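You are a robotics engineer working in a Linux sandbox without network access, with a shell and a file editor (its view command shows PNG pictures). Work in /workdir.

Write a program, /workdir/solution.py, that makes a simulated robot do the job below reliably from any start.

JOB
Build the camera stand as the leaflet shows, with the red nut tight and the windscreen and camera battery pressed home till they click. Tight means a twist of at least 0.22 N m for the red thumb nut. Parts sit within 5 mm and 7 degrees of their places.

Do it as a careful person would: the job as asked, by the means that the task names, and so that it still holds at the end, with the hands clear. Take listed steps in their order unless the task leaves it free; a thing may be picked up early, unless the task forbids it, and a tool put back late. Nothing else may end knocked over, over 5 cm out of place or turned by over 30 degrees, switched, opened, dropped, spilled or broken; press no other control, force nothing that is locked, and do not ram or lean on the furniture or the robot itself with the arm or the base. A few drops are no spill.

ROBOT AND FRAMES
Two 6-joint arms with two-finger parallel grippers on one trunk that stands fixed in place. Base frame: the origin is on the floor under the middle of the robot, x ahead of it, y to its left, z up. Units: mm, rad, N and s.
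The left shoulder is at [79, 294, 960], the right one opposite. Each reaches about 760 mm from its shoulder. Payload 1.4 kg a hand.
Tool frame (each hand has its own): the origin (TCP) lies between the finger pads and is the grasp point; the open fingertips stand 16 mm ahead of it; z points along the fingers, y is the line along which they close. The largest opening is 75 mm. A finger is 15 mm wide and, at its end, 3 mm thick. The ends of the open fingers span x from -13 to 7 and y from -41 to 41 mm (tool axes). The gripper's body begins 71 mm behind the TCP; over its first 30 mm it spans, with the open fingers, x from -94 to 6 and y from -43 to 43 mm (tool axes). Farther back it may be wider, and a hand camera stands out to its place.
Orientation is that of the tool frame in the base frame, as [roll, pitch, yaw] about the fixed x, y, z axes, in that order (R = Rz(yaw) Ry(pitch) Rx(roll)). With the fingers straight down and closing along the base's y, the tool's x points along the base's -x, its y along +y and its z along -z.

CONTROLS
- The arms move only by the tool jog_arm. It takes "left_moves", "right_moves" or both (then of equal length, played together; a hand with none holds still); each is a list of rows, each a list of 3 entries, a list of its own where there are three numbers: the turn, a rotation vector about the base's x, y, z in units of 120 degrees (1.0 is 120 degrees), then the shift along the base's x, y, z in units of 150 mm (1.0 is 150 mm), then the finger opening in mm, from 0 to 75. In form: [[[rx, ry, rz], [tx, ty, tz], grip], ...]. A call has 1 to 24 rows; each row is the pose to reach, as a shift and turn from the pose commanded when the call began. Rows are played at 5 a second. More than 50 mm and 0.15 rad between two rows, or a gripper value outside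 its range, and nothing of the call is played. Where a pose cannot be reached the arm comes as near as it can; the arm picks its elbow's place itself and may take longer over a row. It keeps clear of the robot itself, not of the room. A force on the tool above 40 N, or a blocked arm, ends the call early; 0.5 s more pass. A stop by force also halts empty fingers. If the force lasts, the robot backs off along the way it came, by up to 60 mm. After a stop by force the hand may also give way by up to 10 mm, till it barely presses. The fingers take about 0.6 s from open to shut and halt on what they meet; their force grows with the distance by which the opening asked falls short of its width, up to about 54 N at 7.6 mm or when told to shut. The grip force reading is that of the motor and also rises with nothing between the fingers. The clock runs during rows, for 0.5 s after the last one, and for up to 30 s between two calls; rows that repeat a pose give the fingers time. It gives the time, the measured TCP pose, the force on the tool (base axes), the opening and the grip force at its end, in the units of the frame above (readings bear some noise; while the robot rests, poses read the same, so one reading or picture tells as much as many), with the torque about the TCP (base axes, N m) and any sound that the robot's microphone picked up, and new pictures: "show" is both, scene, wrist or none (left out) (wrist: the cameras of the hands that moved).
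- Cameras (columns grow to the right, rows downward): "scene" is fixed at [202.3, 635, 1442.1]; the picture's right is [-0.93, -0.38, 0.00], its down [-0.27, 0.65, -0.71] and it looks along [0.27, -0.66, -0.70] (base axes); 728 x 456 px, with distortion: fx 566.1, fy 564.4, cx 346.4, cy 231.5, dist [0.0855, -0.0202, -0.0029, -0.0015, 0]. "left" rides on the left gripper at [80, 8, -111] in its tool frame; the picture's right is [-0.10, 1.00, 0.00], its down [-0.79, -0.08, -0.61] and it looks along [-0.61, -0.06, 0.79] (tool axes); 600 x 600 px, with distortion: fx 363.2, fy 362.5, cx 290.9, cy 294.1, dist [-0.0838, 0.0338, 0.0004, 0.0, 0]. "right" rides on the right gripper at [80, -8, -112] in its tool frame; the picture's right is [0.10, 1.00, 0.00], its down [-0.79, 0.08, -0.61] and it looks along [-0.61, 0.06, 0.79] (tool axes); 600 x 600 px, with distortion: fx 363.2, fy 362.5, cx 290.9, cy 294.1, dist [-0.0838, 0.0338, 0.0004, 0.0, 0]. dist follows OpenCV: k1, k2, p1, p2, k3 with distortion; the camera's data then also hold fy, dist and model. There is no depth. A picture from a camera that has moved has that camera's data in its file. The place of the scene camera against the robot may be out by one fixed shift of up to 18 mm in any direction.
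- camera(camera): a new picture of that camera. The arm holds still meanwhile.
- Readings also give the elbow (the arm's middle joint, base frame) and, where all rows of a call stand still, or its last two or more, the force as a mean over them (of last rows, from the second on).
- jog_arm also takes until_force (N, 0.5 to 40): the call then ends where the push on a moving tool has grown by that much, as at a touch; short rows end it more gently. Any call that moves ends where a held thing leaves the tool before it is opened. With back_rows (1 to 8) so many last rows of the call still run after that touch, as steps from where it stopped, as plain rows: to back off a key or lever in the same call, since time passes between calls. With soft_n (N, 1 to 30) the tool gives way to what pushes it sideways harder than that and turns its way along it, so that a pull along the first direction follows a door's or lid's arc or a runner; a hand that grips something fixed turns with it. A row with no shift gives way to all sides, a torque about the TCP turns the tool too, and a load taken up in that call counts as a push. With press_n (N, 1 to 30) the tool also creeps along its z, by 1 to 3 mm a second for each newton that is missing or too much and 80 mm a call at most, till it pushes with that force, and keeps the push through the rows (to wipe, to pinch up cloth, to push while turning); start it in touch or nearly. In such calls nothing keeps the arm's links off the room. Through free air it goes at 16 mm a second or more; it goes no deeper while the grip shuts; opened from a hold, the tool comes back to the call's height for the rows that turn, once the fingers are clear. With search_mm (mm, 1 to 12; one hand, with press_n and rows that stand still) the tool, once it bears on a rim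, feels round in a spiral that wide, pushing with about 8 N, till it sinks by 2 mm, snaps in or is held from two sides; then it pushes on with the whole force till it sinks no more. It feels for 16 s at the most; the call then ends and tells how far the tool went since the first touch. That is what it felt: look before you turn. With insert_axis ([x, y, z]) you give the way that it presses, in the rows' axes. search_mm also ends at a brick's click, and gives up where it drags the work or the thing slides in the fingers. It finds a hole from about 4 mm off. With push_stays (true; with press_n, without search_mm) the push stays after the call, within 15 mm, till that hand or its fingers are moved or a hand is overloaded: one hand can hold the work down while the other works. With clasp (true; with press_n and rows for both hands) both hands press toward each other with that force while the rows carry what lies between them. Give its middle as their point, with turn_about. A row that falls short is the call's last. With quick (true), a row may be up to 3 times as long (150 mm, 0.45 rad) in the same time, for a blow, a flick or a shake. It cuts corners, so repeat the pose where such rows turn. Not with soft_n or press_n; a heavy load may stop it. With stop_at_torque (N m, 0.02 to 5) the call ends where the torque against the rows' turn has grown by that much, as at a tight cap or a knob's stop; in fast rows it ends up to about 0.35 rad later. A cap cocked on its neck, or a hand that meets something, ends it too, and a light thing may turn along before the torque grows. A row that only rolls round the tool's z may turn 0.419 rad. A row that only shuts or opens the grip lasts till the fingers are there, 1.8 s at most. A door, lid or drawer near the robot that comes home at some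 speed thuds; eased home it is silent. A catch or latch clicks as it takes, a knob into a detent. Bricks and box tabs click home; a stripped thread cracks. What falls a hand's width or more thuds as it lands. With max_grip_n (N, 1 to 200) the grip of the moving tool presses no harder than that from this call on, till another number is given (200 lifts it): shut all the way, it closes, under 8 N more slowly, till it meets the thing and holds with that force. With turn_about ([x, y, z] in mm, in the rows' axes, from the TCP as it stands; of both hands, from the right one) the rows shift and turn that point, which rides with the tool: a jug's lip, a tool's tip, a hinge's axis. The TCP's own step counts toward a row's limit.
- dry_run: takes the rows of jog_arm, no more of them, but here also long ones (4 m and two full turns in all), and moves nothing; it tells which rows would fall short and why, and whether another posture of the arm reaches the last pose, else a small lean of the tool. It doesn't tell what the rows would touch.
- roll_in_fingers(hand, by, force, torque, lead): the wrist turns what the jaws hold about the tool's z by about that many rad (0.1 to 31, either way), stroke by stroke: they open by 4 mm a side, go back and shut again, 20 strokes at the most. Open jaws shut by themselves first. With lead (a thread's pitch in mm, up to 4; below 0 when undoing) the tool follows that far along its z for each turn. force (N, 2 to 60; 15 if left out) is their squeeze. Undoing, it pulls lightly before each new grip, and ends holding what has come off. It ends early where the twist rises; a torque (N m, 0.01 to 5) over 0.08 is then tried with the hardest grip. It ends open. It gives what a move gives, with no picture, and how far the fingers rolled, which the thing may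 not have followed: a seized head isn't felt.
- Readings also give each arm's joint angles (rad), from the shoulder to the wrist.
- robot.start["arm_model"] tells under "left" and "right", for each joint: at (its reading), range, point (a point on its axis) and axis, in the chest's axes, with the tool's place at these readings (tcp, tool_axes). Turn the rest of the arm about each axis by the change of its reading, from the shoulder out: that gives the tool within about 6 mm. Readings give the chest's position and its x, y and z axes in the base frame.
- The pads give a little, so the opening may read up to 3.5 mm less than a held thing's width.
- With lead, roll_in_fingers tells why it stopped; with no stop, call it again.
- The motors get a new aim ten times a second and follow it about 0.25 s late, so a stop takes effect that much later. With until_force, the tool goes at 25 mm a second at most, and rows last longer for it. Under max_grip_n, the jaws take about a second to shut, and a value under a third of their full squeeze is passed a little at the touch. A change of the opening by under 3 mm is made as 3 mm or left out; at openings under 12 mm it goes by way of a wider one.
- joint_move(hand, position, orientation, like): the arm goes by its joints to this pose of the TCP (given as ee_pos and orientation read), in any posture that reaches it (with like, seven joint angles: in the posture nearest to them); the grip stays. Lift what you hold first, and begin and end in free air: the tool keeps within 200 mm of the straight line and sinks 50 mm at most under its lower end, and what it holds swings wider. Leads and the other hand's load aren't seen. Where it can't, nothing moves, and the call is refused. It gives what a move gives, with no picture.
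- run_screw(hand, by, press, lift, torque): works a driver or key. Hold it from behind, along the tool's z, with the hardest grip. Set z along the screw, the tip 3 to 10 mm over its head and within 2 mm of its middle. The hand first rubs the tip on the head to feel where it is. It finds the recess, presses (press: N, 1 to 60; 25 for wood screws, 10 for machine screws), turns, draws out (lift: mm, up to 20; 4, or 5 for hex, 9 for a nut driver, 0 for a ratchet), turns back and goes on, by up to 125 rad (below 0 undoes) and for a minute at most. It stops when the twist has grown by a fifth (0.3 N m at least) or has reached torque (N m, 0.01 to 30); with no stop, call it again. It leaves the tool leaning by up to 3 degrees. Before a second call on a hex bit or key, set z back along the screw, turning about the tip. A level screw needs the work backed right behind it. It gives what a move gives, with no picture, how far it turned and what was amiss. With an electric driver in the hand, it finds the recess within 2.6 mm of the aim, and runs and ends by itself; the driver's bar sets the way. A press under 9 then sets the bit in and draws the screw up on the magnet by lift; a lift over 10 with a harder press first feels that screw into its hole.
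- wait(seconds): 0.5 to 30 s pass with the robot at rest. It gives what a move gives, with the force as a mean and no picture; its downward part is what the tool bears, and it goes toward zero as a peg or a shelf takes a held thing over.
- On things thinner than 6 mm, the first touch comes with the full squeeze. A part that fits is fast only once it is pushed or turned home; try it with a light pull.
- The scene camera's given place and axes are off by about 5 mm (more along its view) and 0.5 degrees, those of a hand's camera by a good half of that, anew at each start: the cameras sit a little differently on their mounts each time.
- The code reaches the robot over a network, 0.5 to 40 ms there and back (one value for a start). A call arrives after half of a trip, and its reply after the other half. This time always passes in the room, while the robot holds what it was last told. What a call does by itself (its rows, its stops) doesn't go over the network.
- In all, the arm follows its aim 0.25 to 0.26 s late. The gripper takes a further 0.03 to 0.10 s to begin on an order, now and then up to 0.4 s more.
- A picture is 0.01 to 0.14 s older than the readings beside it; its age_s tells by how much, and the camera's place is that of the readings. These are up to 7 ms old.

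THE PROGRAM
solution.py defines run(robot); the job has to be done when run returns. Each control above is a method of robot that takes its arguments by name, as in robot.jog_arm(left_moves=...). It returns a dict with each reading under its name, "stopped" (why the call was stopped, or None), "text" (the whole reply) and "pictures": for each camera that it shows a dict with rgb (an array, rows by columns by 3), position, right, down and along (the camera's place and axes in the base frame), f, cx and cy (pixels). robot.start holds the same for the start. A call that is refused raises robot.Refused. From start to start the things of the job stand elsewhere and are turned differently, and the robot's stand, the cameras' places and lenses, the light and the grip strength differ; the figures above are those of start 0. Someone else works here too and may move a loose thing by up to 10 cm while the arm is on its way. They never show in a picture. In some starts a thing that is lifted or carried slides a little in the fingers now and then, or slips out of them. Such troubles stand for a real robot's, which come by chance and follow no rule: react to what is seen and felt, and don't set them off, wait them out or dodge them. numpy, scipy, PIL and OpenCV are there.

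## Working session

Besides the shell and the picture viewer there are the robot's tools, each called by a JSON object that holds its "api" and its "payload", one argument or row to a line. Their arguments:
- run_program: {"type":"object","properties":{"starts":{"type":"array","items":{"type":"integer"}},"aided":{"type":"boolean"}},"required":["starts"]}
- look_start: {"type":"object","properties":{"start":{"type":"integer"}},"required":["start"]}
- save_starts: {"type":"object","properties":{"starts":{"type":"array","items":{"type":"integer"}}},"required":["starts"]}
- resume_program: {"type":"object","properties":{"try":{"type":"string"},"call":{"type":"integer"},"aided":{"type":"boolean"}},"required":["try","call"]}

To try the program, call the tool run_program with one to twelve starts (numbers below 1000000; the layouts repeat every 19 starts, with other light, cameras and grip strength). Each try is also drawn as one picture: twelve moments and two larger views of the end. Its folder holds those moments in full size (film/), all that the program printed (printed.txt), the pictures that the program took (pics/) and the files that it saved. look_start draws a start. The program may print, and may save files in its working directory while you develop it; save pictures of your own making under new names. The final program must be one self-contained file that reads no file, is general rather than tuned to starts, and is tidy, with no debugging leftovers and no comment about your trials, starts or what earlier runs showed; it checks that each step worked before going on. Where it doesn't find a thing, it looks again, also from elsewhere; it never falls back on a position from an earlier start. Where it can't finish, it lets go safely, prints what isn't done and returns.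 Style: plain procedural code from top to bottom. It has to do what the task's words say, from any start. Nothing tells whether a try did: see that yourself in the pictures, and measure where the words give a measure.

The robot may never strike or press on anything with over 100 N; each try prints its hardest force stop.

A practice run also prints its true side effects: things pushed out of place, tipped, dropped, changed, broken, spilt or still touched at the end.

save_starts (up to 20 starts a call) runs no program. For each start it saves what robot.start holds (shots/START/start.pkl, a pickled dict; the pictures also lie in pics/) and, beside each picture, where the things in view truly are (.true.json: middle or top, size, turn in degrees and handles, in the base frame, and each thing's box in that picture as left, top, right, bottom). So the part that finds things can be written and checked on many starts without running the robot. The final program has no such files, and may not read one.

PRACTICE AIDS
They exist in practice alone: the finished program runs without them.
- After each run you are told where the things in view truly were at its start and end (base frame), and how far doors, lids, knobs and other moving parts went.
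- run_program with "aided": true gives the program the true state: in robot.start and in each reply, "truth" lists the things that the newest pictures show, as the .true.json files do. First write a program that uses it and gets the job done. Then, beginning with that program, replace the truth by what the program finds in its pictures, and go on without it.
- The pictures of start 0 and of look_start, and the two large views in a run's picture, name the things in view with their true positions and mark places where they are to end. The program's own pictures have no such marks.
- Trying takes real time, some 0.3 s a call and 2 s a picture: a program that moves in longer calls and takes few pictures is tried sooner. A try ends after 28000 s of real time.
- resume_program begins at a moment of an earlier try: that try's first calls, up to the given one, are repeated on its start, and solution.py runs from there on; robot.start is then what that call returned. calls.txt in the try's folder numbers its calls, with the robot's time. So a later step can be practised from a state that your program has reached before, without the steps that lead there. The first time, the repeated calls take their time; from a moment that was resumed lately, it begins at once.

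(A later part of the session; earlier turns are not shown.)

```bash
cd /workdir && cat src/a_geometry.py src/b_models.py src/c_arm.py
```

```text
"""Builds the camera stand of the leaflet with two arms and their hand cameras.

All planning is done in the kit frame: its origin lies on the kit board under the middle of the
stand plate, x points to the sockets and z up. Poses are 4 x 4 matrices, lengths are in mm.
"""
from copy import copy
from functools import cache
from itertools import product
from types import SimpleNamespace

import cv2
import numpy as np
from scipy.linalg import block_diag
from scipy.spatial.transform import Rotation

HANDS = ("left", "right")
OTHER = {"left": "right", "right": "left"}
SIDE = {"left": 1, "right": -1}
X, Y, Z = np.eye(3)


class Trouble(Exception):
    """A step did not go as it should."""


# ---------------------------------------------------------------- poses

def frame(p=(0, 0, 0), R=None):
    T = np.eye(4)
    T[:3, 3] = p
    if R is not None:
        T[:3, :3] = R
    return T


def inv(T):
    return np.linalg.inv(T)


def carry(T, points):
    return np.asarray(points, float) @ T[:3, :3].T + T[:3, 3]


def turn(rotvec):
    return cv2.Rodrigues(np.asarray(rotvec, float))[0]


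def rotvec(T):
    return Rotation.from_matrix(T[:3, :3]).as_rotvec()


def spin(axis, degrees):
    return frame(R=turn(np.radians(degrees) * np.asarray(axis, float)))


def unit(v):
    return v / np.maximum(np.linalg.norm(v, axis=-1, keepdims=True), 1e-12)


def nudge(T, step):
    """T after a shift and a turn along its own axes."""
    return T @ frame(step[:3], turn(step[3:6]))


def gap(A, B):
    """The step that nudges A to B."""
    D = inv(A) @ B
    return np.r_[D[:3, 3], rotvec(D)]


def shove(T, step):
    """T after a shift and a turn about its origin along the outer axes."""
    return frame(T[:3, 3] + step[:3], turn(step[3:6]) @ T[:3, :3])


def apart(A, B):
    """The step that shoves A to B."""
    return np.r_[B[:3, 3] - A[:3, 3], rotvec(B[:3, :3] @ A[:3, :3].T)]


def raised(T, height):
    return frame(height * Z) @ T


def size(step):
    """Length in mm and angle in degrees of a step."""
    return np.linalg.norm(step[:3]), np.degrees(np.linalg.norm(step[3:6]))


def alike(poses, T, mm, degrees):
    return ((np.linalg.norm(poses[:, :3, 3] - T[:3, 3], axis=1) < mm)
            & ((poses[:, :3, :3] * T[:3, :3]).sum((1, 2)) > 1 + 2 * np.cos(np.radians(degrees))))


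# ---------------------------------------------------------------- shapes made of convex pieces

def ring(radius, sides, z, at=(0, 0)):
    a = (np.arange(sides) + 0.5) * 2 * np.pi / sides
    return np.c_[at[0] + radius * np.cos(a), at[1] + radius * np.sin(a), np.full(sides, z)]


def rect(x0, x1, y0, y1, z):
    return np.array([[x0, y0, z], [x1, y0, z], [x1, y1, z], [x0, y1, z]], float)


def square(hx, hy, z, at=(0, 0)):
    return rect(at[0] - hx, at[0] + hx, at[1] - hy, at[1] + hy, z)


def upright(x, hy, z0, z1):
    return np.array([[x, -hy, z0], [x, hy, z0], [x, hy, z1], [x, -hy, z1]], float)


def prism(low, high):
    """A convex solid between two outlines. An edge is its two ends and its two faces' normals."""
    low2, high2, n = np.roll(low, -1, 0), np.roll(high, -1, 0), len(low)
    caps = [np.cross(o[1] - o[0], o[2] - o[0]) for o in (low, high)]
    normals = unit(np.vstack([np.cross(high2 - low, high - low2)] + caps))
    on = np.vstack([(low + low2 + high + high2) / 4, low[0], high[0]])
    normals *= np.sign(((on - (low.mean(0) + high.mean(0)) / 2) * normals).sum(1))[:, None]
    walls = normals[:-2]
    edges = np.concatenate([np.stack([low, low2, walls, np.tile(normals[-2], (n, 1))], 1),
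                            np.stack([high, high2, walls, np.tile(normals[-1], (n, 1))], 1),
                            np.stack([low, high, walls, np.roll(walls, 1, 0)], 1)])
    return dict(edges=edges, planes=np.c_[normals, (on * normals).sum(1)], low=low, high=high)


def box(x0, x1, y0, y1, z0, z1):
    return prism(rect(x0, x1, y0, y1, z0), rect(x0, x1, y0, y1, z1))


def block(hx, hy, z0, z1, at=(0, 0)):
    return prism(square(hx, hy, z0, at), square(hx, hy, z1, at))


def drum(radius, z0, z1, at=(0, 0), sides=20):
    return prism(ring(radius, sides, z0, at), ring(radius, sides, z1, at))


def mark(outline, normal):
    """An outline drawn on a face."""
    normals = np.broadcast_to(normal, outline.shape)
    return dict(edges=np.stack([outline, np.roll(outline, -1, 0), normals, normals], 1))


def band(radius, z0, z1):
    """A stripe round the top of a drum."""
    stripe = drum(radius, z0, z1)
    return dict(mark(stripe["low"], stripe["planes"][:-2, :3]), low=stripe["low"], high=stripe["high"])


def mouth(rim, throat):
    """The two outlines of a chamfered hole."""
    slope = -prism(throat, rim)["planes"][:-2, :3]
    out = np.tile(unit(rim.mean(0) - throat.mean(0)), (len(rim), 1))
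    return dict(sunk=True, edges=np.concatenate([np.stack([rim, np.roll(rim, -1, 0), out, out], 1),
                                                 np.stack([throat, np.roll(throat, -1, 0), out, slope], 1)]))


def solid(pieces):
    """The pieces' bounding planes, for tests of distance and sight."""
    pieces = [p for p in pieces if "planes" in p]
    corners = np.vstack([np.vstack([p["low"], p["high"]]) for p in pieces])
    middle = (corners.min(0) + corners.max(0)) / 2
    return SimpleNamespace(planes=np.vstack([p["planes"] for p in pieces]), corners=corners, middle=middle,
                           pieces=pieces, first=np.cumsum([0] + [len(p["planes"]) for p in pieces[:-1]]),
                           radius=np.linalg.norm(corners - middle, axis=1).max())


def grown(S, by):
    S = copy(S)
    S.planes = S.planes + [0, 0, 0, by]
    S.corners = np.vstack([S.corners + by * way for way in (X, Y, Z, -X, -Y, -Z)])
    return S


def distance(S, points):
    """How far the points lie outside a solid (below 0 inside; a little short near corners)."""
    return np.maximum.reduceat(S.planes[:, :3] @ points.T - S.planes[:, 3:], S.first).min(0)


def skin(pieces, step):
    """Points spread over the pieces' surfaces."""
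    points = []
    for p in (p for p in pieces if "planes" in p):
        low, high = p["low"], p["high"]
        count = np.ceil(np.linalg.norm(np.roll(low, -1, 0) - low, axis=1) / step).astype(int)
        loops = [np.vstack([np.linspace(a, b, k, endpoint=False) for a, b, k in zip(o, np.roll(o, -1, 0), count)])
                 for o in (low, high)]
        points += list(np.linspace(*loops, int(np.linalg.norm(high[0] - low[0]) / step) + 2))
        for loop in loops:
            points += list(np.linspace(loop.mean(0), loop, int(np.linalg.norm(loop[0] - loop.mean(0)) / step) + 1,
                                       endpoint=False))
    points = np.vstack(points)
    return points[np.unique(np.round(points / (0.6 * step)), axis=0, return_index=True)[1]]


def shape(pieces, step=1.5):
    """A solid with points along the edges that a camera can see."""
    S = solid(pieces)
    edges = np.concatenate([p["edges"] for p in pieces])
    piece = np.concatenate([np.full(len(p["edges"]), i) for i, p in enumerate(pieces)])
    drawn = np.array(["planes" not in p for p in pieces])[piece]
    steps = np.array([p.get("step", step) for p in pieces])[piece]
    count = np.maximum(1, np.round(np.linalg.norm(edges[:, 1] - edges[:, 0], axis=1) / steps)).astype(int)
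    i = np.repeat(np.arange(len(edges)), count)
    along = edges[i, 1] - edges[i, 0]
    P = edges[i, 0] + np.concatenate([(np.arange(c) + 0.5) / c for c in count])[:, None] * along
    across = np.cross(unit(along), edges[i, 2])
    filled = sum((distance(S, P + 0.2 * (np.cos(a) * edges[i, 2] + np.sin(a) * across)) < 0).astype(int)
                 for a in (np.arange(16) + 0.5) * np.pi / 8)
    keep = drawn[i] | ((filled != 8) & (filled < 16))
    i = i[keep]
    S.P, S.tangent, S.N1, S.N2 = P[keep], unit(along[keep]), edges[i, 2], edges[i, 3]
    S.drawn, S.piece = drawn[i], piece[i]
    S.sunk = np.array(["sunk" in p for p in pieces])[S.piece]
    S.sharp = S.drawn | ((S.N1 * S.N2).sum(1) < 0.75)
    S.pieces = pieces
    return S


def hidden(S, points, eye, grow):
    """Which points the solid, grown by so much, hides from the eye."""
    normals, offsets = S.planes[:, :3], S.planes[:, 3:] + grow
    a = normals @ points.T - offsets
    b = normals @ eye[:, None] - offsets - a
    t = -a / np.where(np.abs(b) < 1e-9, 1e-9, b)
    enter = np.maximum.reduceat(np.where(b < 0, t, 0), S.first)
    leave = np.minimum.reduceat(np.where(b >= 0, t, 1), S.first)
    return (np.maximum(enter, 0) < np.minimum(leave, 1)).any(0)


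# ---------------------------------------------------------------- the gripper

def finger(side):
    """A finger of the shut gripper: its tip, its middle and its root."""
    cuts = [rect(x0, x1, side * y0, side * y1, z) for z, x0, x1, y0, y1 in (
        (15.7, -6.3, 5.6, 0.2, 2.9), (-11.6, -29.1, 6.1, 0.6, 7.5), (-50.3, -48.6, 6.4, 4.4, 23.2))]
    return [prism(cuts[1], cuts[0]), prism(cuts[2], cuts[1]), box(-94, 7, side * 2, side * 28, -71, -52)]


def moved(pieces, T):
    return [prism(carry(T, p["low"]), carry(T, p["high"])) for p in pieces]


def limb(a, b, radius):
    z = unit(b - a)
    x = unit(np.cross(z, [0.3, 0.5, 0.8]))
    return moved([drum(radius, -radius / 2, np.linalg.norm(b - a) + radius / 2, sides=8)],
                 frame(a, np.c_[x, np.cross(z, x), z]))[0]


FINGERS = {side: finger(side) for side in (1, -1)}
PALM = [box(-94, 7, -48, 48, -104, -62), drum(42, -166, -104, (-44, 0), 10), box(0, 75, -14, 14, -140, -120),
        *moved([block(17, 24, -27, 3)], frame((80, 0, -111)) @ spin(Y, -37.7))]
FINGER_SKIN = {side: np.vstack([skin(f[:1], 5), skin(f[1:2], 10), skin(f[2:], 20)]) for side, f in FINGERS.items()}
PALM_SKIN = skin(PALM, 22)
WIDEST = 75.0


@cache
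def gripper(opening, bare=False):
    """The gripper; bare, it is as much of it as its own camera can see."""
    return solid(PALM[:1 if bare else None] + [
        p for side, f in FINGERS.items() for p in moved(f, frame(side * opening / 2 * Y))])


OUTERMOST = gripper(0).corners


def gripper_skin(opening):
    return np.vstack([PALM_SKIN] + [points + side * opening / 2 * Y for side, points in FINGER_SKIN.items()])


# ---------------------------------------------------------------- the kit and what stands round it

def painted(piece, colour, step=1.5):
    return dict(piece, colour=colour, step=step)


def socket(half, bore, z0, z1, at):
    return [painted(block(half, half, z0, z1, at), "dark"),
            mouth(square(bore + 2, bore + 2, z1, at), square(bore, bore, z1 - 2, at))]


PLATE_TOP, TABLE_TOP = 7.0, -5.0
LAMP_SOCKET, POST_SOCKET, MIC_SOCKET = (62.3, 76.1), (62.3, 0), (62.3, -76.2)
BOARD, PLATE, GREEN = (-160, 180, -310, 310), (-85, 85, -105, 105), (-78.2, 34.7, -92.4, 92.4)
KIT = shape([
    painted(mark(rect(*GREEN, PLATE_TOP), Z), "green", 3),
    painted(box(*BOARD, TABLE_TOP, 0), None, 8),
    painted(box(*PLATE, 0, PLATE_TOP), "dark", 4),
    *socket(8.8, 4.2, PLATE_TOP, 33.3, LAMP_SOCKET),
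    *socket(16.8, 10.3, PLATE_TOP, 43.3, POST_SOCKET),
    painted(drum(12.95, PLATE_TOP, 33.4, MIC_SOCKET), "dark"),
    mouth(ring(10.2, 20, 33.4, MIC_SOCKET), ring(8.1, 20, 31.3, MIC_SOCKET)),
    painted(block(17.8, 17.8, 0, 25.5, (105, 175)), "dark", 2.5),
    painted(block(11.9, 11.9, 0, 25.6, (105, -180)), "dark", 2.5),
    painted(drum(13.9, 0, 25, (120, -270)), "dark", 2.5),
    painted(block(7.9, 31.9, 0, 15.8, (30, -255)), "dark", 2.5),
    painted(block(19, 19, 0, 22.6, (-90, -165)), "dark", 2.5),
    painted(block(9.5, 16.5, 0, 10, (-90, -250)), "dark", 2.5)])
FIXTURES = [solid([p]) for p in KIT.pieces[3:] if "planes" in p]
LEAFLET = solid([prism(rect(193, 420, -260, 260, TABLE_TOP), rect(385, 420, -260, 260, 268))])
TRAY_AREA = (185, 400, 225, 530)
TRAY = solid([box(*TRAY_AREA, TABLE_TOP, 45)])


def within(area, points, grow=0.0):
    x, y = points[..., 0], points[..., 1]
    return (x > area[0] - grow) & (x < area[1] + grow) & (y > area[2] - grow) & (y < area[3] + grow)


def level_grid(area, step, height):
    return np.stack(np.meshgrid(np.arange(area[0], area[1], step), np.arange(area[2], area[3], step), float(height)),
                    -1)[:, :, 0]


def ground(points, grow=0.0):
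    """Height of the plate, the board or the table under the points."""
    return np.where(within(PLATE, points, grow), PLATE_TOP, np.where(within(BOARD, points, grow), 0, TABLE_TOP))


# ---------------------------------------------------------------- the parts, each as it stands in the stand

def lamp_pieces():
    head = [box(-4.7, 11, -30.8, 30.8, 64.5, 103.7), box(-12, -4.7, -30.8, 30.8, 64.5, 67)]
    for s in (1, -1):
        head += [box(-12, -4.7, s * 27.7, s * 30.8, 67, 104), box(-12, -8.8, s * 24, s * 27.7, 67, 104)]
    return [painted(p, "dark") for p in head] + [
        painted(block(4, 4, 0, 64.5), "silver"), painted(mark(upright(-4.7, 26.5, 68.7, 101), -X), "light")]


def arm_pieces():
    pieces = [box(-54, 16, -16, 16, 0, 14.6), block(26, 26, 0, 14.6, (-80, 0))]
    for a, b in ((1, 1), (1, -1), (-1, 1), (-1, -1)):
        pieces += [box(-80 + a * 20.7, -80 + a * 23.2, b * 13.5, b * 23.2, 14.6, 20.8),
                   box(-80 + a * 13.5, -80 + a * 20.7, b * 20.7, b * 23.2, 14.6, 20.8)]
    holes = [mark(outline, normal) for z, normal in ((14.6, Z), (0, -Z))
             for outline in (square(6.1, 6.1, z), ring(13.4, 24, z, (-80, 0)))]
    return [painted(p, "blue") for p in pieces] + holes


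def part(pieces, colour, turns, rests, grips, **more):
    """A part looks the same after each of its turns, and can lie with any of its rests' sides down.

    A grip is a point between the fingertips, the axis along which they close, the width there and a cost.
    """
    S = shape(pieces)
    S.colour, S.turns, S.grips, S.skin = colour, turns, grips, skin(pieces, 4)
    S.rests = [lying(S, down) for down in rests]
    core = solid([p for p in pieces if p.get("colour") == colour])
    S.core, sides = core.middle, np.ptp(core.corners, axis=0)
    S.twins = [frame(S.core, R) @ frame(-S.core) for R in Rotation.create_group("O").as_matrix()
               if np.abs(np.abs(R @ sides) / sides - 1).max() < 0.15]
    vars(S).update(round=len(turns) > 8, firm=len(rests), holder=None, telltale=-X, squeeze=200, give=0, slack=0,
                   rim=more["depth"], push=8, clicks=False, hollow=False, facings=1, patch="light", play=(3.5, 5.5))
    vars(S).update(more)
    return S


def lying(S, down):
    """The pose of a part that lies with this side down and its middle over the origin."""
    down = unit(np.asarray(down, float))
    T = frame(R=Rotation.align_vectors([-Z], [down])[0].as_matrix())
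    return frame(-carry(T, S.middle) * [1, 1, 0] - carry(T, S.corners)[:, 2].min() * Z) @ T


def about_z(count):
    return [spin(Z, 360 * k / count) for k in range(count)]


def flat_turns(height):
    over = frame(height * Z) @ spin(X, 180)
    return about_z(2) + [T @ over for T in about_z(2)]


PARTS = {
    "lamp": part(
        lamp_pieces(), "dark", about_z(1), (-X, X, Y, -Y, Z),
        [((0, 0, 84), Y, 62, 0), ((0, 0, 94), Y, 62, 0.3), ((-0.5, 23, 84), X, 23, 1), ((-0.5, -23, 84), X, 23, 1),
         ((3.1, 0, 92), X, 15.7, 0.6), ((3, 19, 84), Z, 39.5, 0.8), ((3, -19, 84), Z, 39.5, 0.8),
         ((0, 0, 45), Y, 8, 0.6), ((0, 0, 45), X, 8, 0.6), ((0, 0, 22), Y, 8, 1.2), ((0, 0, 22), X, 8, 1.2)],
        holder=(105, -180, 0, 26), base="kit", seat=frame((*LAMP_SOCKET, PLATE_TOP)), depth=26.3, facings=2),
    "diffuser": part(
        [painted(block(1.5, 27.5, 0, 51), "white")], "white", flat_turns(51),
        [X, Y, Z] + [X + slope * axis for slope in (0.4, 1, 3) for axis in (Y, Z)],
        [((0, y, z), X, 3, 0.3 + abs(y) / 60) for y in (-17, 0, 17) for z in (42, 9)]
        + [((0, 0, z), Y, 55, 0.5) for z in (44, 25.5, 7)] + [((0, y, 25.5), Z, 51, 0.7) for y in (-18, 0, 18)],
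        holder=(30, -255, 0, 16), base="lamp", seat=frame((-8.2, 0, 67)), depth=37, slack=12, squeeze=20, firm=0),
    "microphone": part(
        [painted(drum(8, 0, 88), "silver"), painted(band(8, 73, 88), "dark"),
         painted(prism(ring(8, 20, 88), ring(6, 20, 90)), "silver")], "silver", about_z(24), (X, -Z),
        [((0, 0, z), Y, 16, cost) for z, cost in ((58, 0), (74, 0.3), (35, 0.3), (14, 0.8))],
        holder=(120, -270, 0, 25), base="kit", seat=frame((*MIC_SOCKET, PLATE_TOP)), depth=26.4, patch="dark", firm=1),
    "windscreen": part(
        [painted(drum(15, 0, 38, sides=24), "orange")], "orange", about_z(24), (X, -Z, Z),
        [((0, 0, 22), Y, 30, 0), ((0, 0, 30), Y, 30, 0.5), ((0, 0, 9), Y, 30, 0.8), ((-5, 0, 19), Z, 38, 1.2)],
        base="microphone", seat=frame((0, 0, 65)), depth=23, slack=2, squeeze=8, give=6, telltale=Z, clicks=True,
        hollow=True),
    "post": part(
        [painted(p, "silver") for p in (block(10, 10, 0, 160.3), block(6, 6, 160.3, 173), drum(2.85, 173, 188, sides=12))],
        "silver", about_z(4), (X, -Z),
        [((0, 0, z), Y, 20, cost) for z, cost in ((95, 0), (120, 0.2), (145, 0.5), (70, 0.2), (35, 0.8))],
        holder=(105, 175, 0, 26), base="kit", seat=frame((*POST_SOCKET, PLATE_TOP)), depth=36.3, firm=1),
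    "arm": part(
        arm_pieces(), "blue", about_z(1), (-Z, Z, (-0.1, 1, 0), (-0.1, -1, 0)),
        [((x, 0, 9), Y, 32, cost) for x, cost in ((-15, 0), (-33, 0.2), (3, 0.3))]
        + [((-80, 0, 9), Y, 52, 1.2), ((-25, 0, 7.3), Z, 14.6, 1)],
        base="post", seat=frame((0, 0, 160.3)), depth=28, rim=12.7, play=(7.5, 8)),
    "nut": part(
        [painted(drum(16.6, 8, 22), "red"), painted(drum(8.8, 0, 8, sides=16), "dark")],
        "red", about_z(24), (-Z, Z, X),
        [((0, 0, 15), X, 33, 0), ((0, 0, 13), Z, 22, 1)],
        base="post", seat=frame((0, 0, 174.8)), depth=13.2, slack=5.5, play=(8.5, 8)),
    "camera": part(
        [painted(block(20, 20, 22, 58), "dark"), painted(drum(12, 0, 22), "dark"),
         mouth(square(7.4, 14.4, 58), square(5.9, 12.9, 56.5)), painted(mark(upright(-20, 16.3, 30.5, 54.2), -X), "light")],
        "dark", about_z(1), (-Z, Z, X, -X, Y, -Y),
        [((0, 0, 40), Y, 40, 0), ((0, 0, 40), X, 40, 0.1), ((0, 0, 48), Y, 40, 0.4), ((0, 0, 48), X, 40, 0.5),
         ((0, 0, 10), Y, 24, 1), ((0, 0, 10), X, 24, 1)],
        holder=(-90, -165, 2, 23), base="arm", seat=frame((-80, 0, -7.2)), depth=22, facings=4),
    "battery": part(
        [painted(block(5.5, 12.5, 0, 33), "yellow")], "yellow", flat_turns(33), (X, Y, Z),
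        [((x, 0, z), Y, 25, 0.2 * abs(x) / 4 + (z > 25) * 0.3) for x in (-4, 0, 4) for z in (22, 27)]
        + [((4, 0, 16.5), Z, 33, 0.6), ((0, 0, 24), X, 11, 0.2)],
        base="camera", seat=frame((0, 0, 39)), depth=19, slack=2, push=28, clicks=True),
}


# ---------------------------------------------------------------- the arms' kinematics

LOWEST = np.array([-2.583, -1.535, 0.035, -1.535, 0.035, -2.059])
HIGHEST = np.array([3.019, 2.059, 3.054, 1.535, 3.106, 2.059])
UPPER_ARM, FOREARM, FOREARM_BEND, WRIST_LINK, WRIST_MOTOR = 264.0, 252.24, 0.24017, 73.9, 44.0
WRIST_IN_TOOL = np.array([-44.0, 0, -166.35])
STIFFNESS = np.array([400, 400, 400, 12, 12, 12]) * 1000.0


def forward(hand, q):
    """Tool poses in the base frame for rows of joint angles, and the places of the arm's joints."""
    q, side = np.atleast_2d(q), SIDE[hand]
    heading = -side * q[:, 0]
    out = np.c_[np.cos(heading), np.sin(heading), 0 * heading]
    left = np.cross(Z, out)
    pitch = np.cumsum(q[:, 1:4], 1) - [0, FOREARM_BEND, 0]
    links = np.sin(pitch).T[:, :, None] * out + np.cos(pitch).T[:, :, None] * Z
    shoulder = np.array([60, 300 * side, 960]) + 20 * out
    elbow = shoulder + UPPER_ARM * links[0]
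    bend = elbow + FOREARM * links[1]
    wrist = bend + WRIST_LINK * links[2]
    axis = np.cross(left, links[2])
    z = np.sin(q[:, 4:5]) * links[2] - side * np.cos(q[:, 4:5]) * left
    x = np.cos(q[:, 5:6]) * axis - side * np.sin(q[:, 5:6]) * np.cross(z, axis)
    T = np.tile(np.eye(4), (len(q), 1, 1))
    T[:, :3, :3] = np.stack([x, np.cross(z, x), z], 2)
    T[:, :3, 3] = wrist - T[:, :3, :3] @ WRIST_IN_TOOL
    return T, np.stack([shoulder, elbow, bend, wrist, wrist - WRIST_MOTOR * axis], 1)


def backward(hand, T):
    """Joint angles for a stack of tool poses in the base frame; out of reach, the elbow's is below 0."""
    T, side = np.reshape(T, (-1, 4, 4)), SIDE[hand]
    x, z = T[:, :3, 0], T[:, :3, 2]
    wrist = T[:, :3, 3] + T[:, :3, :3] @ WRIST_IN_TOOL - [60, 300 * side, 960]
    heading = np.arctan2(wrist[:, 1], wrist[:, 0])
    out = np.c_[np.cos(heading), np.sin(heading), 0 * heading]
    left = np.cross(Z, out)
    last = np.arctan2((z * out).sum(1), z[:, 2]) % (2 * np.pi)
    ahead = (wrist * out).sum(1) - 20 - WRIST_LINK * np.sin(last)
    above = wrist[:, 2] - WRIST_LINK * np.cos(last)
    cosine = (ahead ** 2 + above ** 2 - UPPER_ARM ** 2 - FOREARM ** 2) / (2 * UPPER_ARM * FOREARM)
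    knee = np.arccos(np.clip(cosine, -1, 1))
    lift = np.arctan2(ahead, above) - np.arctan2(FOREARM * np.sin(knee), UPPER_ARM + FOREARM * np.cos(knee))
    axis = np.cos(last)[:, None] * out - np.sin(last)[:, None] * Z
    return np.c_[-side * heading, lift, np.where(cosine < 1, knee + FOREARM_BEND, 1 - cosine),
                 last - lift - knee - FOREARM_BEND, np.arccos(np.clip(-side * (z * left).sum(1), -1, 1)),
                 np.arctan2(-side * (x * np.cross(z, axis)).sum(1), (x * axis).sum(1))]


def leeway(q):
    """How far (rad) each posture is from the ends of the joints' ranges and from a stretched elbow."""
    room = np.minimum(q - LOWEST, HIGHEST - q)
    room[:, 2] = np.minimum(room[:, 2], (q[:, 2] - FOREARM_BEND - 0.25) / 3)
    room[:, 4] -= 0.25
    return room.min(1)
```

```bash
cd /workdir && cat src/d_vision.py src/e_hands.py src/f_motion.py
```

```text
# ---------------------------------------------------------------- pictures

def view(picture, hand):
    rgb = picture["rgb"].astype(np.float32)
    u, _, v = np.linalg.svd(np.c_[picture["right"], picture["down"], picture["along"]])
    return SimpleNamespace(
        hand=hand, given=frame(picture["position"], u @ v), rgb=cv2.GaussianBlur(rgb, (0, 0), 0.8),
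        tone=cv2.GaussianBlur(16 * np.sqrt(rgb + 8), (0, 0), 0.6), dist=np.array(picture["dist"], float),
        lens=np.array([[picture["f"], 0, picture["cx"]], [0, picture["fy"], picture["cy"]], [0, 0, 1]]),
        robot=[], maps={})


def project(V, points):
    """Pixels of points given in the camera's frame."""
    x, y = (points[..., k] / np.maximum(points[..., 2], 1) for k in (0, 1))
    r = np.minimum(x * x + y * y, 2.5)
    k1, k2, p1, p2 = V.dist[:4]
    scale = 1 + k1 * r + k2 * r * r
    return np.stack([V.lens[0, 0] * (x * scale + 2 * p1 * x * y + p2 * (r + 2 * x * x)) + V.lens[0, 2],
                     V.lens[1, 1] * (y * scale + p1 * (r + 2 * y * y) + 2 * p2 * x * y) + V.lens[1, 2]], -1)


def lens_pose(V):
    return V.tool @ V.mount


def pixels(V, points):
    return project(V, carry(inv(lens_pose(V)), points))


def on_level(V, places, height):
    """Where the rays through these pixels meet a level plane."""
    T = lens_pose(V)
    xy = cv2.undistortPoints(np.asarray(places, float).reshape(-1, 1, 2), V.lens, V.dist).reshape(-1, 2)
    rays = np.c_[xy, np.ones(len(xy))] @ T[:3, :3].T
    return T[:3, 3] + rays * ((height - T[2, 3]) / np.minimum(rays[:, 2], -1e-3))[:, None]


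def sample(image, places):
    flat = places.reshape(-1, 2).astype(np.float32)
    padded = np.vstack([flat, np.zeros((1024 - len(flat) % 1024, 2), np.float32)]).reshape(-1, 1024, 2)
    values = cv2.remap(image, padded, None, cv2.INTER_LINEAR, borderMode=cv2.BORDER_REPLICATE)
    return values.reshape((-1,) + image.shape[2:])[:len(flat)].reshape(places.shape[:-1] + image.shape[2:])


def in_sight(V, points, blockers):
    """Which points lie in the picture with none of the blockers, each a solid, a pose and a growth, in the way."""
    T = lens_pose(V)
    seen = carry(inv(T), points)
    places = project(V, seen)
    clear = (seen[:, 2] > 25) & (places > 3).all(1) & (places < np.array(V.rgb.shape[1::-1]) - 4).all(1)
    rays = unit(points - T[:3, 3])
    for S, pose, grow in blockers:
        middle = carry(pose, S.middle) - T[:3, 3]
        near = clear & (middle @ middle - np.maximum(rays @ middle, 0) ** 2 < (S.radius + grow + 1) ** 2)
        if near.any():
            back = inv(pose)
            clear[near] = ~hidden(S, carry(back, points[near]), carry(back, T[:3, 3]), grow)
    return clear


def edges_in_sight(V, S, pose, blockers):
    eye = carry(inv(pose), lens_pose(V)[:3, 3])
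    toward = unit(eye - S.P)
    a, b = (toward * S.N1).sum(1), (toward * S.N2).sum(1)
    i = np.flatnonzero((((a > 0) != (b > 0)) & ~S.drawn) | (S.sharp & (a > 0.05) & (b > 0.05)))
    lifted = S.P[i] + np.where(S.sunk[i, None], 7, 0) * toward[i]
    return i[in_sight(V, carry(pose, lifted), [(S, pose, -0.25)] + blockers)]


# ---------------------------------------------------------------- fitting edges

def body(S, pose, hand=None, spread=None, pivot=None):
    """A shape at a pose in the kit frame, or in a hand's tool frame.

    With a spread it may be fitted: by about so many mm and degrees along and about the pivot's axes.
    """
    return SimpleNamespace(shape=S, pose=pose, hand=hand, spread=spread, rivals=[],
                           pivot=frame(carry(pose, S.middle)) if pivot is None else pivot)


def find_edges(V, points, tangents, reach):
    """For model edge points in the camera's frame, the picture's strongest edges across them."""
    places = project(V, points)
    along = unit(project(V, points + 0.5 * tangents) - places)
    across = np.c_[-along[:, 1], along[:, 0]]
    steps = np.arange(-reach - 2, reach + 3.0)
    lines = places[:, None] + steps[:, None] * across[:, None]
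    profile = sum(sample(V.tone, lines + k * along[:, None]) for k in (-1.5, 0, 1.5)) / 3
    slope = np.sqrt(((profile[:, 2:] - profile[:, :-2]) ** 2).mean(-1)) / 2
    a, b, c = slope[:, :-2], slope[:, 1:-1], slope[:, 2:]
    offsets = steps[2:-2] + np.clip(0.5 * (a - c) / np.minimum(a - 2 * b + c, -1e-6), -0.5, 0.5)
    pull = np.stack([((project(V, points + 0.01 * e) - places) * across).sum(1) / 0.01 for e in np.eye(3)], 1)
    return offsets, np.where((b > a) & (b >= c) & (b > 1.5), np.minimum(b, 12), 0), pull


def settle(views, bodies, sigmas, others=(), start=np.zeros(6)):
    """Moves the views' hands and the free bodies till the bodies' edges lie on those in the pictures.

    Each body is told how many of its edge points were in sight, how many were met, and how far it went.
    """
    free = [b for b in bodies if b.spread is not None]
    slot = {id(item): slice(6 * k, 6 * k + 6) for k, item in enumerate(list(views) + free)}
    prior = block_diag(*[inv(V.doubt) for V in views],
                       *[np.diag(np.r_[b.spread[:3], np.radians(b.spread[3:])] ** -2.0) for b in free])
    x, first = np.zeros(len(prior)), {id(V): V.tool for V in views} | {id(b): b.pose for b in free}
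    holder = {V.hand: V for V in views}
    x[:6], views[0].tool = start, nudge(views[0].tool, start)

    def parent(b):
        return holder[b.hand].tool if b.hand else np.eye(4)

    for turn_number, sigma in enumerate(sigmas):
        if turn_number % 3 == 0:
            sights = [(V, b, edges_in_sight(V, b.shape, parent(b) @ b.pose, [
                (o.shape, parent(o) @ o.pose, 0.0 if o.shape is KIT else 0.7) for o in [*bodies, *others] if o is not b
            ] + [(o.shape, V.tool @ o.pose if o.hand else o.pose, 1.0) for o in V.robot]))
                for V in views for b in bodies]
        H, g = prior.copy(), -prior @ x
        for b in bodies:
            b.seen = b.met = 0
        for V, b, i in sights:
            if len(i) < 3:
                continue
            to_lens = inv(lens_pose(V)) @ parent(b)
            points = carry(to_lens @ b.pose, b.shape.P[i])
            offsets, peaks, pull = find_edges(V, points, b.shape.tangent[i] @ (to_lens @ b.pose)[:3, :3].T,
                                              int(2.5 * sigma) + 1)
            votes = peaks * np.exp(-offsets ** 2 / (2 * sigma ** 2))
            best = np.arange(len(i)), votes.argmax(1)
            weight = votes[best] / (votes.sum(1) + 1.5)
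            b.seen += len(i)
            b.met += np.count_nonzero((np.abs(offsets[best]) < 1.2) & (weight > 0.25))
            J = np.zeros((len(i), len(x)))
            for item, F, sign in ((V, inv(V.mount), -1), (holder.get(b.hand), to_lens, 1), (b, to_lens @ b.pivot, 1)):
                if id(item) in slot:
                    local = pull @ F[:3, :3]
                    J[:, slot[id(item)]] += sign * np.c_[local, np.cross(carry(inv(F), points), local)]
            weighted = J.T * (0.2 * weight / sigma ** 2)
            H, g = H + weighted @ J, g + weighted @ offsets[best]
        x = x + np.linalg.solve(H, g)
        for V in views:
            V.tool = nudge(first[id(V)], x[slot[id(V)]])
        for b in free:
            b.pose = nudge(b.pivot, x[slot[id(b)]]) @ inv(b.pivot) @ first[id(b)]
    doubt = inv(H)
    for item in [*views, *free]:
        item.went, item.left = x[slot[id(item)]], doubt[slot[id(item)], slot[id(item)]]
    for b in bodies:
        b.share = b.met / max(b.seen, 1)


# ---------------------------------------------------------------- where the hands truly are

# An arm's errors: offsets of its joints, their sag, the kit's place against the arm, and the joints' play.
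OFFSETS, SAG, STAND, PLAY = slice(0, 6), slice(6, 12), slice(12, 18), slice(18, 24)
USUAL_ERRORS = np.r_[np.zeros(6), np.radians([0, 0.55, 0.15, 0.45, 0, 0]), np.zeros(12)]
ERROR_SIZES = np.r_[np.radians([1, 1.2, 1.2, 2.5, 2.5, 2.5]), np.radians([0.01, 0.3, 0.3, 0.4, 0.3, 0.1]),
                    12, 12, 7, np.radians([0.3, 0.3, 2]), np.radians([0.05, 0.08, 0.08, 0.15, 0.15, 0.15])]
BACKLASH = np.radians(0.09)
PICTURE_ERROR = np.diag(np.r_[0.25, 0.25, 0.25, np.radians([0.05, 0.05, 0.05])] ** 2)


def new_hand(name, reading):
    hand = SimpleNamespace(name=name, errors=USUAL_ERRORS, doubt=np.diag(ERROR_SIZES ** 2), kit=None, mount=None,
                           mount_share=-1, white=None, grip=WIDEST, load=None, held_width=0, leans=False, shunned=[])
    take_reading(hand, reading)
    hand.aim, hand.q_seen = hand.read, hand.q
    return hand


def take_reading(hand, reading):
    hand.read = frame(reading[hand.name + "_ee_pos"],
                      Rotation.from_euler("xyz", reading[hand.name + "_orientation"]).as_matrix())
    hand.q = backward(hand.name, hand.read)[0]
    hand.width = max(reading[hand.name + "_width"], 0)
    hand.force = np.array(reading.get(hand.name + "_mean force", reading[hand.name + "_wrist_force"]))
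    hand.torque = np.array(reading[hand.name + "_wrist_torque"])


def play_left(hand, q):
    """The share of the joints' play, as last seen, that still holds at these angles."""
    return np.exp(-np.abs(q - hand.q_seen) / 0.25)


def joint_errors(hand, q, errors):
    T, joints = forward(hand.name, q)
    lever = (T @ [-40, 0, -110, 1])[:, None, :3] - joints[:, [0, 0, 1, 2, 3, 3]]
    left = np.cross(Z, unit(joints[:, 0] - [60, 300 * SIDE[hand.name], 960]))
    axes = np.stack([0 * left, left, left, left, np.cross(left, unit(joints[:, 3] - joints[:, 2])), T[:, :3, 2]], 1)
    moments = (np.cross(Z, lever) * axes).sum(2) / [1, 400, 300, 150, 100, 10]
    return errors[..., OFFSETS] + errors[..., SAG] * moments + errors[..., PLAY] * play_left(hand, q)


def kit_pose(hand):
    """The kit frame in the base frame, as this arm finds it."""
    return nudge(hand.kit, hand.errors[STAND])


def posture(hand):
    return hand.q + joint_errors(hand, hand.q, hand.errors)[0]


def tool_pose(hand):
    return inv(kit_pose(hand)) @ forward(hand.name, posture(hand))[0][0]


def postures_for(hand, poses):
    return backward(hand.name, kit_pose(hand) @ poses)


def readings_for(hand, q):
    """The poses that are read when the arm truly has these postures."""
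    first = q - joint_errors(hand, q, hand.errors)
    return forward(hand.name, q - joint_errors(hand, first, hand.errors))[0]


def expect(hand, V):
    """Gives a new view the pose that the arm's known errors lead one to expect, and its doubt."""
    keep = np.ones(24)
    keep[PLAY] = play_left(hand, hand.q)
    hand.errors, hand.q_seen = hand.errors * keep, hand.q
    hand.doubt = hand.doubt * np.outer(keep, keep) + np.diag((1 - keep ** 2) * ERROR_SIZES ** 2)
    trials = hand.errors + 1e-3 * np.diag(ERROR_SIZES)
    q = np.tile(hand.q, (24, 1))
    poses = forward(hand.name, q + joint_errors(hand, q, trials))[0]
    V.tool, V.mount = tool_pose(hand), hand.mount
    slopes = np.array([gap(V.tool, inv(nudge(hand.kit, e[STAND])) @ T) for e, T in zip(trials, poses)]).T
    slopes /= 1e-3 * ERROR_SIZES
    V.doubt = slopes @ hand.doubt @ slopes.T + np.outer(slopes[:, 0], slopes[:, 0]) * BACKLASH ** 2 + PICTURE_ERROR
    V.gain = hand.doubt @ slopes.T @ inv(V.doubt)


def learn(hand, V):
    """Takes what a fitted view shows into the arm's errors."""
    hand.errors = hand.errors + V.gain @ V.went
    hand.doubt = hand.doubt - V.gain @ (V.doubt - V.left) @ V.gain.T
    V.doubt = V.left


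def fit_mount(hand, V):
    """Finds where the camera sits on its hand from the outlines of the fingers, unless that is known better."""
    V = copy(V)
    V.tool, V.mount = inv(hand.read) @ V.given, np.eye(4)
    V.doubt = np.diag([3, 3, 5] + [0.004] * 3) ** 2
    fingers = [body(shape(f[:2]), frame(side * hand.width / 2 * Y)) for side, f in FINGERS.items()]
    for b in fingers:
        b.shape.sharp[:] = False
        b.shape.N1[b.shape.P[:, 2] < -45] = b.shape.N2[b.shape.P[:, 2] < -45] = 0
    for shift in sorted(product((0, -3, 3, -6, 6), (0, -3, 3, -6, 6), (0, -7, 7, -14, 14)), key=np.linalg.norm):
        trial = copy(V)
        settle([trial], fingers, (4, 3, 2, 2, 1.5, 1, 1, 0.7, 0.7), start=np.r_[shift, 0, 0, 0])
        share = np.mean([b.share for b in fingers])
        if share > hand.mount_share + 0.02:
            hand.mount, hand.mount_share = trial.tool, share


# ---------------------------------------------------------------- free room

SHELF = solid([box(-200, 163, -600, 600, 600, 872), box(-200, 135, -420, 420, 600, 925)])
LINK_RADIUS = 48.0


def place_of(job, b):
    return tool_pose(job.hands[b.hand]) @ b.pose if b.hand else b.pose


def arm_solids(hand, q=None, opening=None, bare=False):
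    """The gripper and the links of an arm, each with its pose in the kit frame."""
    T, joints = forward(hand.name, posture(hand) if q is None else q)
    back = inv(kit_pose(hand))
    links = solid([limb(a, b, LINK_RADIUS - 6) for a, b in zip(joints[0], joints[0, 1:])])
    return [(gripper(hand.width if opening is None else opening, bare), back @ T[0]), (links, back)]


def obstacles(job, hand, skip=(), other_arm=True):
    found = [(S, np.eye(4)) for S in (*FIXTURES, LEAFLET, TRAY)] + [(SHELF, inv(kit_pose(hand)))]
    found += [(b.shape, place_of(job, b)) for name, b in job.things.items()
              if name not in skip and b.hand != hand.name]
    return found + (arm_solids(job.hands[OTHER[hand.name]]) if other_arm else [])


def room(points, solids, cap=30.0, floor=True):
    """For each set of points, their least distance from the solids; the ground counts as a little farther."""
    flat = points.reshape(-1, 3)
    least = np.minimum(flat[:, 2] - ground(flat, 3) + 2.5, cap) if floor else np.full(len(flat), cap)
    x, y, z = np.ascontiguousarray(flat.T)
    for S, pose in solids:
        corners = carry(pose, S.corners)
        low, high = corners.min(0) - cap, corners.max(0) + cap
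        near = np.flatnonzero((z < high[2]) & (x > low[0]) & (x < high[0]) & (y > low[1]) & (y < high[1]) & (z > low[2]))
        if len(near):
            least[near] = np.minimum(least[near], distance(S, carry(inv(pose), flat[near])))
    return least.reshape(points.shape[:-1]).min(-1)


def spread_over(poses, points):
    return points @ poses[:, :3, :3].transpose(0, 2, 1) + poses[:, None, :3, 3]


def clearance(hand, q, solids, opening, load=None):
    """How near the arm comes to the solids in each posture."""
    T, joints = forward(hand.name, q)
    back = inv(kit_pose(hand))
    links = np.concatenate([np.linspace(joints[:, k], joints[:, k + 1], n, axis=1)[:, skip:]
                            for k, n, skip in ((0, 6, 3), (1, 7, 1), (2, 3, 1), (3, 2, 1))], 1)
    fingers = np.vstack([points + side * opening / 2 * Y for side, points in FINGER_SKIN.items()])
    least = np.minimum(room(spread_over(back @ T, fingers), solids), room(spread_over(back @ T, PALM_SKIN), solids, 34) - 4)
    if load is not None:
        least = np.minimum(least, room(spread_over(back @ T, load), solids))
    return np.minimum(least, room(carry(back, links), solids, 30 + LINK_RADIUS) - LINK_RADIUS)


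def load_skin(job, hand):
    b = job.things.get(hand.load)
    return None if b is None else carry(b.pose, b.shape.skin[::3])


# ---------------------------------------------------------------- moving

def absorb(job, reply):
    for hand in job.hands.values():
        take_reading(hand, reply)
    job.heard += reply["text"].lower()


def play(job, hand, poses, may_stop=False, **options):
    """Sends the tool through poses, given as they are read. Tells whether it was stopped on the way."""
    poses = [T for a, b in zip([hand.aim, *poses], poses) for T in steps_to(a, apart(a, b), 45, 0.14)]
    for k in range(0, len(poses), 24):
        steps = [apart(hand.aim, T) for T in poses[k:k + 24]]
        rows = [[(s[3:] / np.radians(120)).tolist(), (s[:3] / 150).tolist(), float(hand.grip)] for s in steps]
        reply = job.robot.jog_arm(**{hand.name + "_moves": rows}, **options)
        absorb(job, reply)
        aim, short = poses[k:k + 24][-1], "out of reach" in reply["text"]
        bumped, hand.leans = "leant on" in reply["text"] and not hand.leans, "leant on" in reply["text"]
        hand.aim = hand.read if reply["stopped"] or short and size(apart(hand.read, aim))[0] > 6 else aim
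        if hand.load and hand.grip == 0 and lost_load(job, hand, reply):
            name, hand.load = hand.load, None
            forget(job, name)
            raise Trouble(f"the {name} slipped out of the {hand.name} hand")
        if reply["stopped"]:
            if may_stop:
                return True
            raise Trouble(f"the {hand.name} arm was stopped: {reply['stopped']}")
        if bumped or short and size(apart(hand.read, aim))[0] > (6 if "other arm" in reply["text"] else 20):
            raise Trouble(f"the {hand.name} arm does not get through")
    return False


def forget(job, name):
    """Strikes a part from those whose places are known, and notes where to look for it first."""
    job.lost[name] = place_of(job, job.things.pop(name))


def lost_load(job, hand, reply):
    return hand.width < min(2, hand.held_width / 3) or "left the" in str(reply["stopped"])


def steps_to(start, step, length, angle=0.1):
    count = int(max(size(step)[0] / length, np.linalg.norm(step[3:]) / angle)) + 1
    return [shove(start, step * k / count) for k in range(1, count + 1)]


def reading_at(hand, pose):
    q = postures_for(hand, pose)
    if leeway(q)[0] < -0.06:
        raise Trouble(f"a pose is out of the {hand.name} arm's reach")
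    return readings_for(hand, q)[0]


def glide(job, hand, pose, length=12.0, hold=1, **options):
    """Moves the tool in a straight line by as much as it is away from the pose."""
    poses = steps_to(hand.aim, apart(hand.read, reading_at(hand, pose)), length)
    return play(job, hand, poses + poses[-1:] * hold, **options)


def withdraw(job, hand, pose, length):
    """Glides to a pose or, at the end of its reach, as far toward it as the arm goes."""
    if leeway(postures_for(hand, pose))[0] > -0.05:
        glide(job, hand, pose, length)
    else:
        shift = kit_pose(hand)[:3, :3] @ apart(tool_pose(hand), pose)[:3]
        play(job, hand, steps_to(hand.aim, np.r_[shift, 0, 0, 0], length))


def home_in(job, hand, pose, tip):
    """Brings a point that rides with the tool onto its place against the joints' friction, each time from above."""
    goal, lever = reading_at(hand, pose), frame(tip)
    for gain in (0.9, 0.6, 0.5):
        error = apart(hand.read @ lever, goal @ lever)
        if np.linalg.norm(error[:2]) < 0.7 and abs(error[2]) < 2 and size(error)[1] < 1:
            return
        aim = shove(hand.aim @ lever, gain * error) @ inv(lever)
        play(job, hand, steps_to(hand.aim, apart(hand.aim, raised(aim, 12)), 8)
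             + [raised(aim, height) for height in (12, 9, 6, 4, 2.5, 1.5, 0.7, 0)])


def twists(hand, q, tip):
    """For each posture, the joints' torques (N mm) that one newton downward at the tip calls for."""
    q = np.atleast_2d(q)[:, None] + 1e-4 * np.eye(7, 6, -1)
    heights = (forward(hand.name, q.reshape(-1, 6))[0][:, 2] @ np.r_[tip, 1]).reshape(-1, 7)
    return (heights[:, :1] - heights[:, 1:]) / 1e-4


def leaning(hand, pose, tip, force):
    """The command that makes the soft joints press straight down at the tip while the tool is read at this pose."""
    q = backward(hand.name, pose)
    return forward(hand.name, q + force * twists(hand, q, tip) / STIFFNESS)[0][0]


def set_grip(job, hand, opening, **options):
    hand.grip = opening
    play(job, hand, [hand.aim] * 2, **options)


def between(hand, postures):
    """Closely spaced postures along straight lines in the joints, and how far along each one is."""
    q = [postures[0][None]]
    for a, b in zip(postures, postures[1:]):
        q.append(np.linspace(a, b, int(np.abs((b - a) * [650, 600, 450, 260, 220, 130]).max() / 14) + 2)[1:])
    q = np.vstack(q)
    T = forward(hand.name, q)[0]
    shifts = np.linalg.norm(np.diff(T[:, :3, 3], axis=0), axis=1)
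    turns = np.linalg.norm(np.diff(T[:, :3, :3], axis=0), axis=(1, 2)) / np.sqrt(2)
    return q, np.r_[0, np.cumsum(np.maximum(shifts, 300 * turns) + 1e-6)]


def detours(hand, start, goal):
    """Lists of postures to pass through, the plainest first."""
    def lifted(q, height):
        up = backward(hand.name, raised(forward(hand.name, q)[0][0], height))
        return up[0] if leeway(up)[0] > 0.03 else q - [0, height / 450, 0, 0, 0, 0]

    yield []
    heights = (0, 40, 90, 160, 240)
    for a, b in sorted(((a, b) for a in heights for b in heights), key=sum)[1:]:
        yield [lifted(start, a), lifted(goal, b)]
    chance = np.random.default_rng(0)
    for _ in range(120):
        middle = (start + goal) / 2 + chance.normal(size=6) * [0.4, 0.3, 0.3, 0.4, 0.4, 0.4] - [0, 0.45, 0, 0, 0, 0]
        yield [lifted(start, chance.choice(heights[:3])), middle, lifted(goal, chance.choice(heights[:3]))]


def travel(job, hand, pose, opening=None):
    """Takes the hand to a pose along a way that keeps clear of all that is known, slowly where it is close."""
    start, goal = posture(hand), postures_for(hand, pose)[0]
    solids, load = obstacles(job, hand), load_skin(job, hand)
    opening = hand.grip if opening is None else opening
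    wide, best = max(hand.width, opening), None
    for through in detours(hand, start, goal):
        if through and leeway(np.array(through)).min() < min(0, leeway(start[None])[0] - 0.01):
            continue
        q, along = between(hand, [start, *through, goal])
        free = clearance(hand, q, solids, wide, load)
        needed = np.minimum(20, np.minimum(free[0] - 1 + 0.2 * along, free[-1] - 1 + 0.2 * (along[-1] - along)))
        spare = (free - needed).min()
        if best is None or spare > best[0]:
            best = spare, q, along, free
        if spare >= 0:
            break
    spare, q, along, free = best
    if spare < -8:
        hand.shunned += [pose] * 2
        raise Trouble(f"no free way for the {hand.name} arm")
    marks = [0.0]
    while marks[-1] < along[-1]:
        near = free[np.abs(along - marks[-1]) < 40].min()
        marks.append(marks[-1] + min(np.clip(1.3 * near, 10, 36), 12 + 0.6 * marks[-1], 6 + 0.5 * (along[-1] - marks[-1])))
    poses = readings_for(hand, np.array([np.interp(marks[1:], along, angles) for angles in q.T]).T)
    slack = apart(hand.read, hand.aim)
    hand.grip = opening
    play(job, hand, [shove(T, slack * max(0, 0.8 - 0.2 * k)) for k, T in enumerate([*poses, *[poses[-1]] * 2])])
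    hand.aim = shove(hand.aim, 0.3 * apart(hand.aim, hand.read))


def park(job, hand):
    """Takes the hand up and out to its own side."""
    rest = inv(kit_pose(hand)) @ frame((290, 420 * SIDE[hand.name], 1010)) @ spin(Y, 180)
    if size(apart(tool_pose(hand), rest))[0] > 30:
        travel(job, hand, rest)
```

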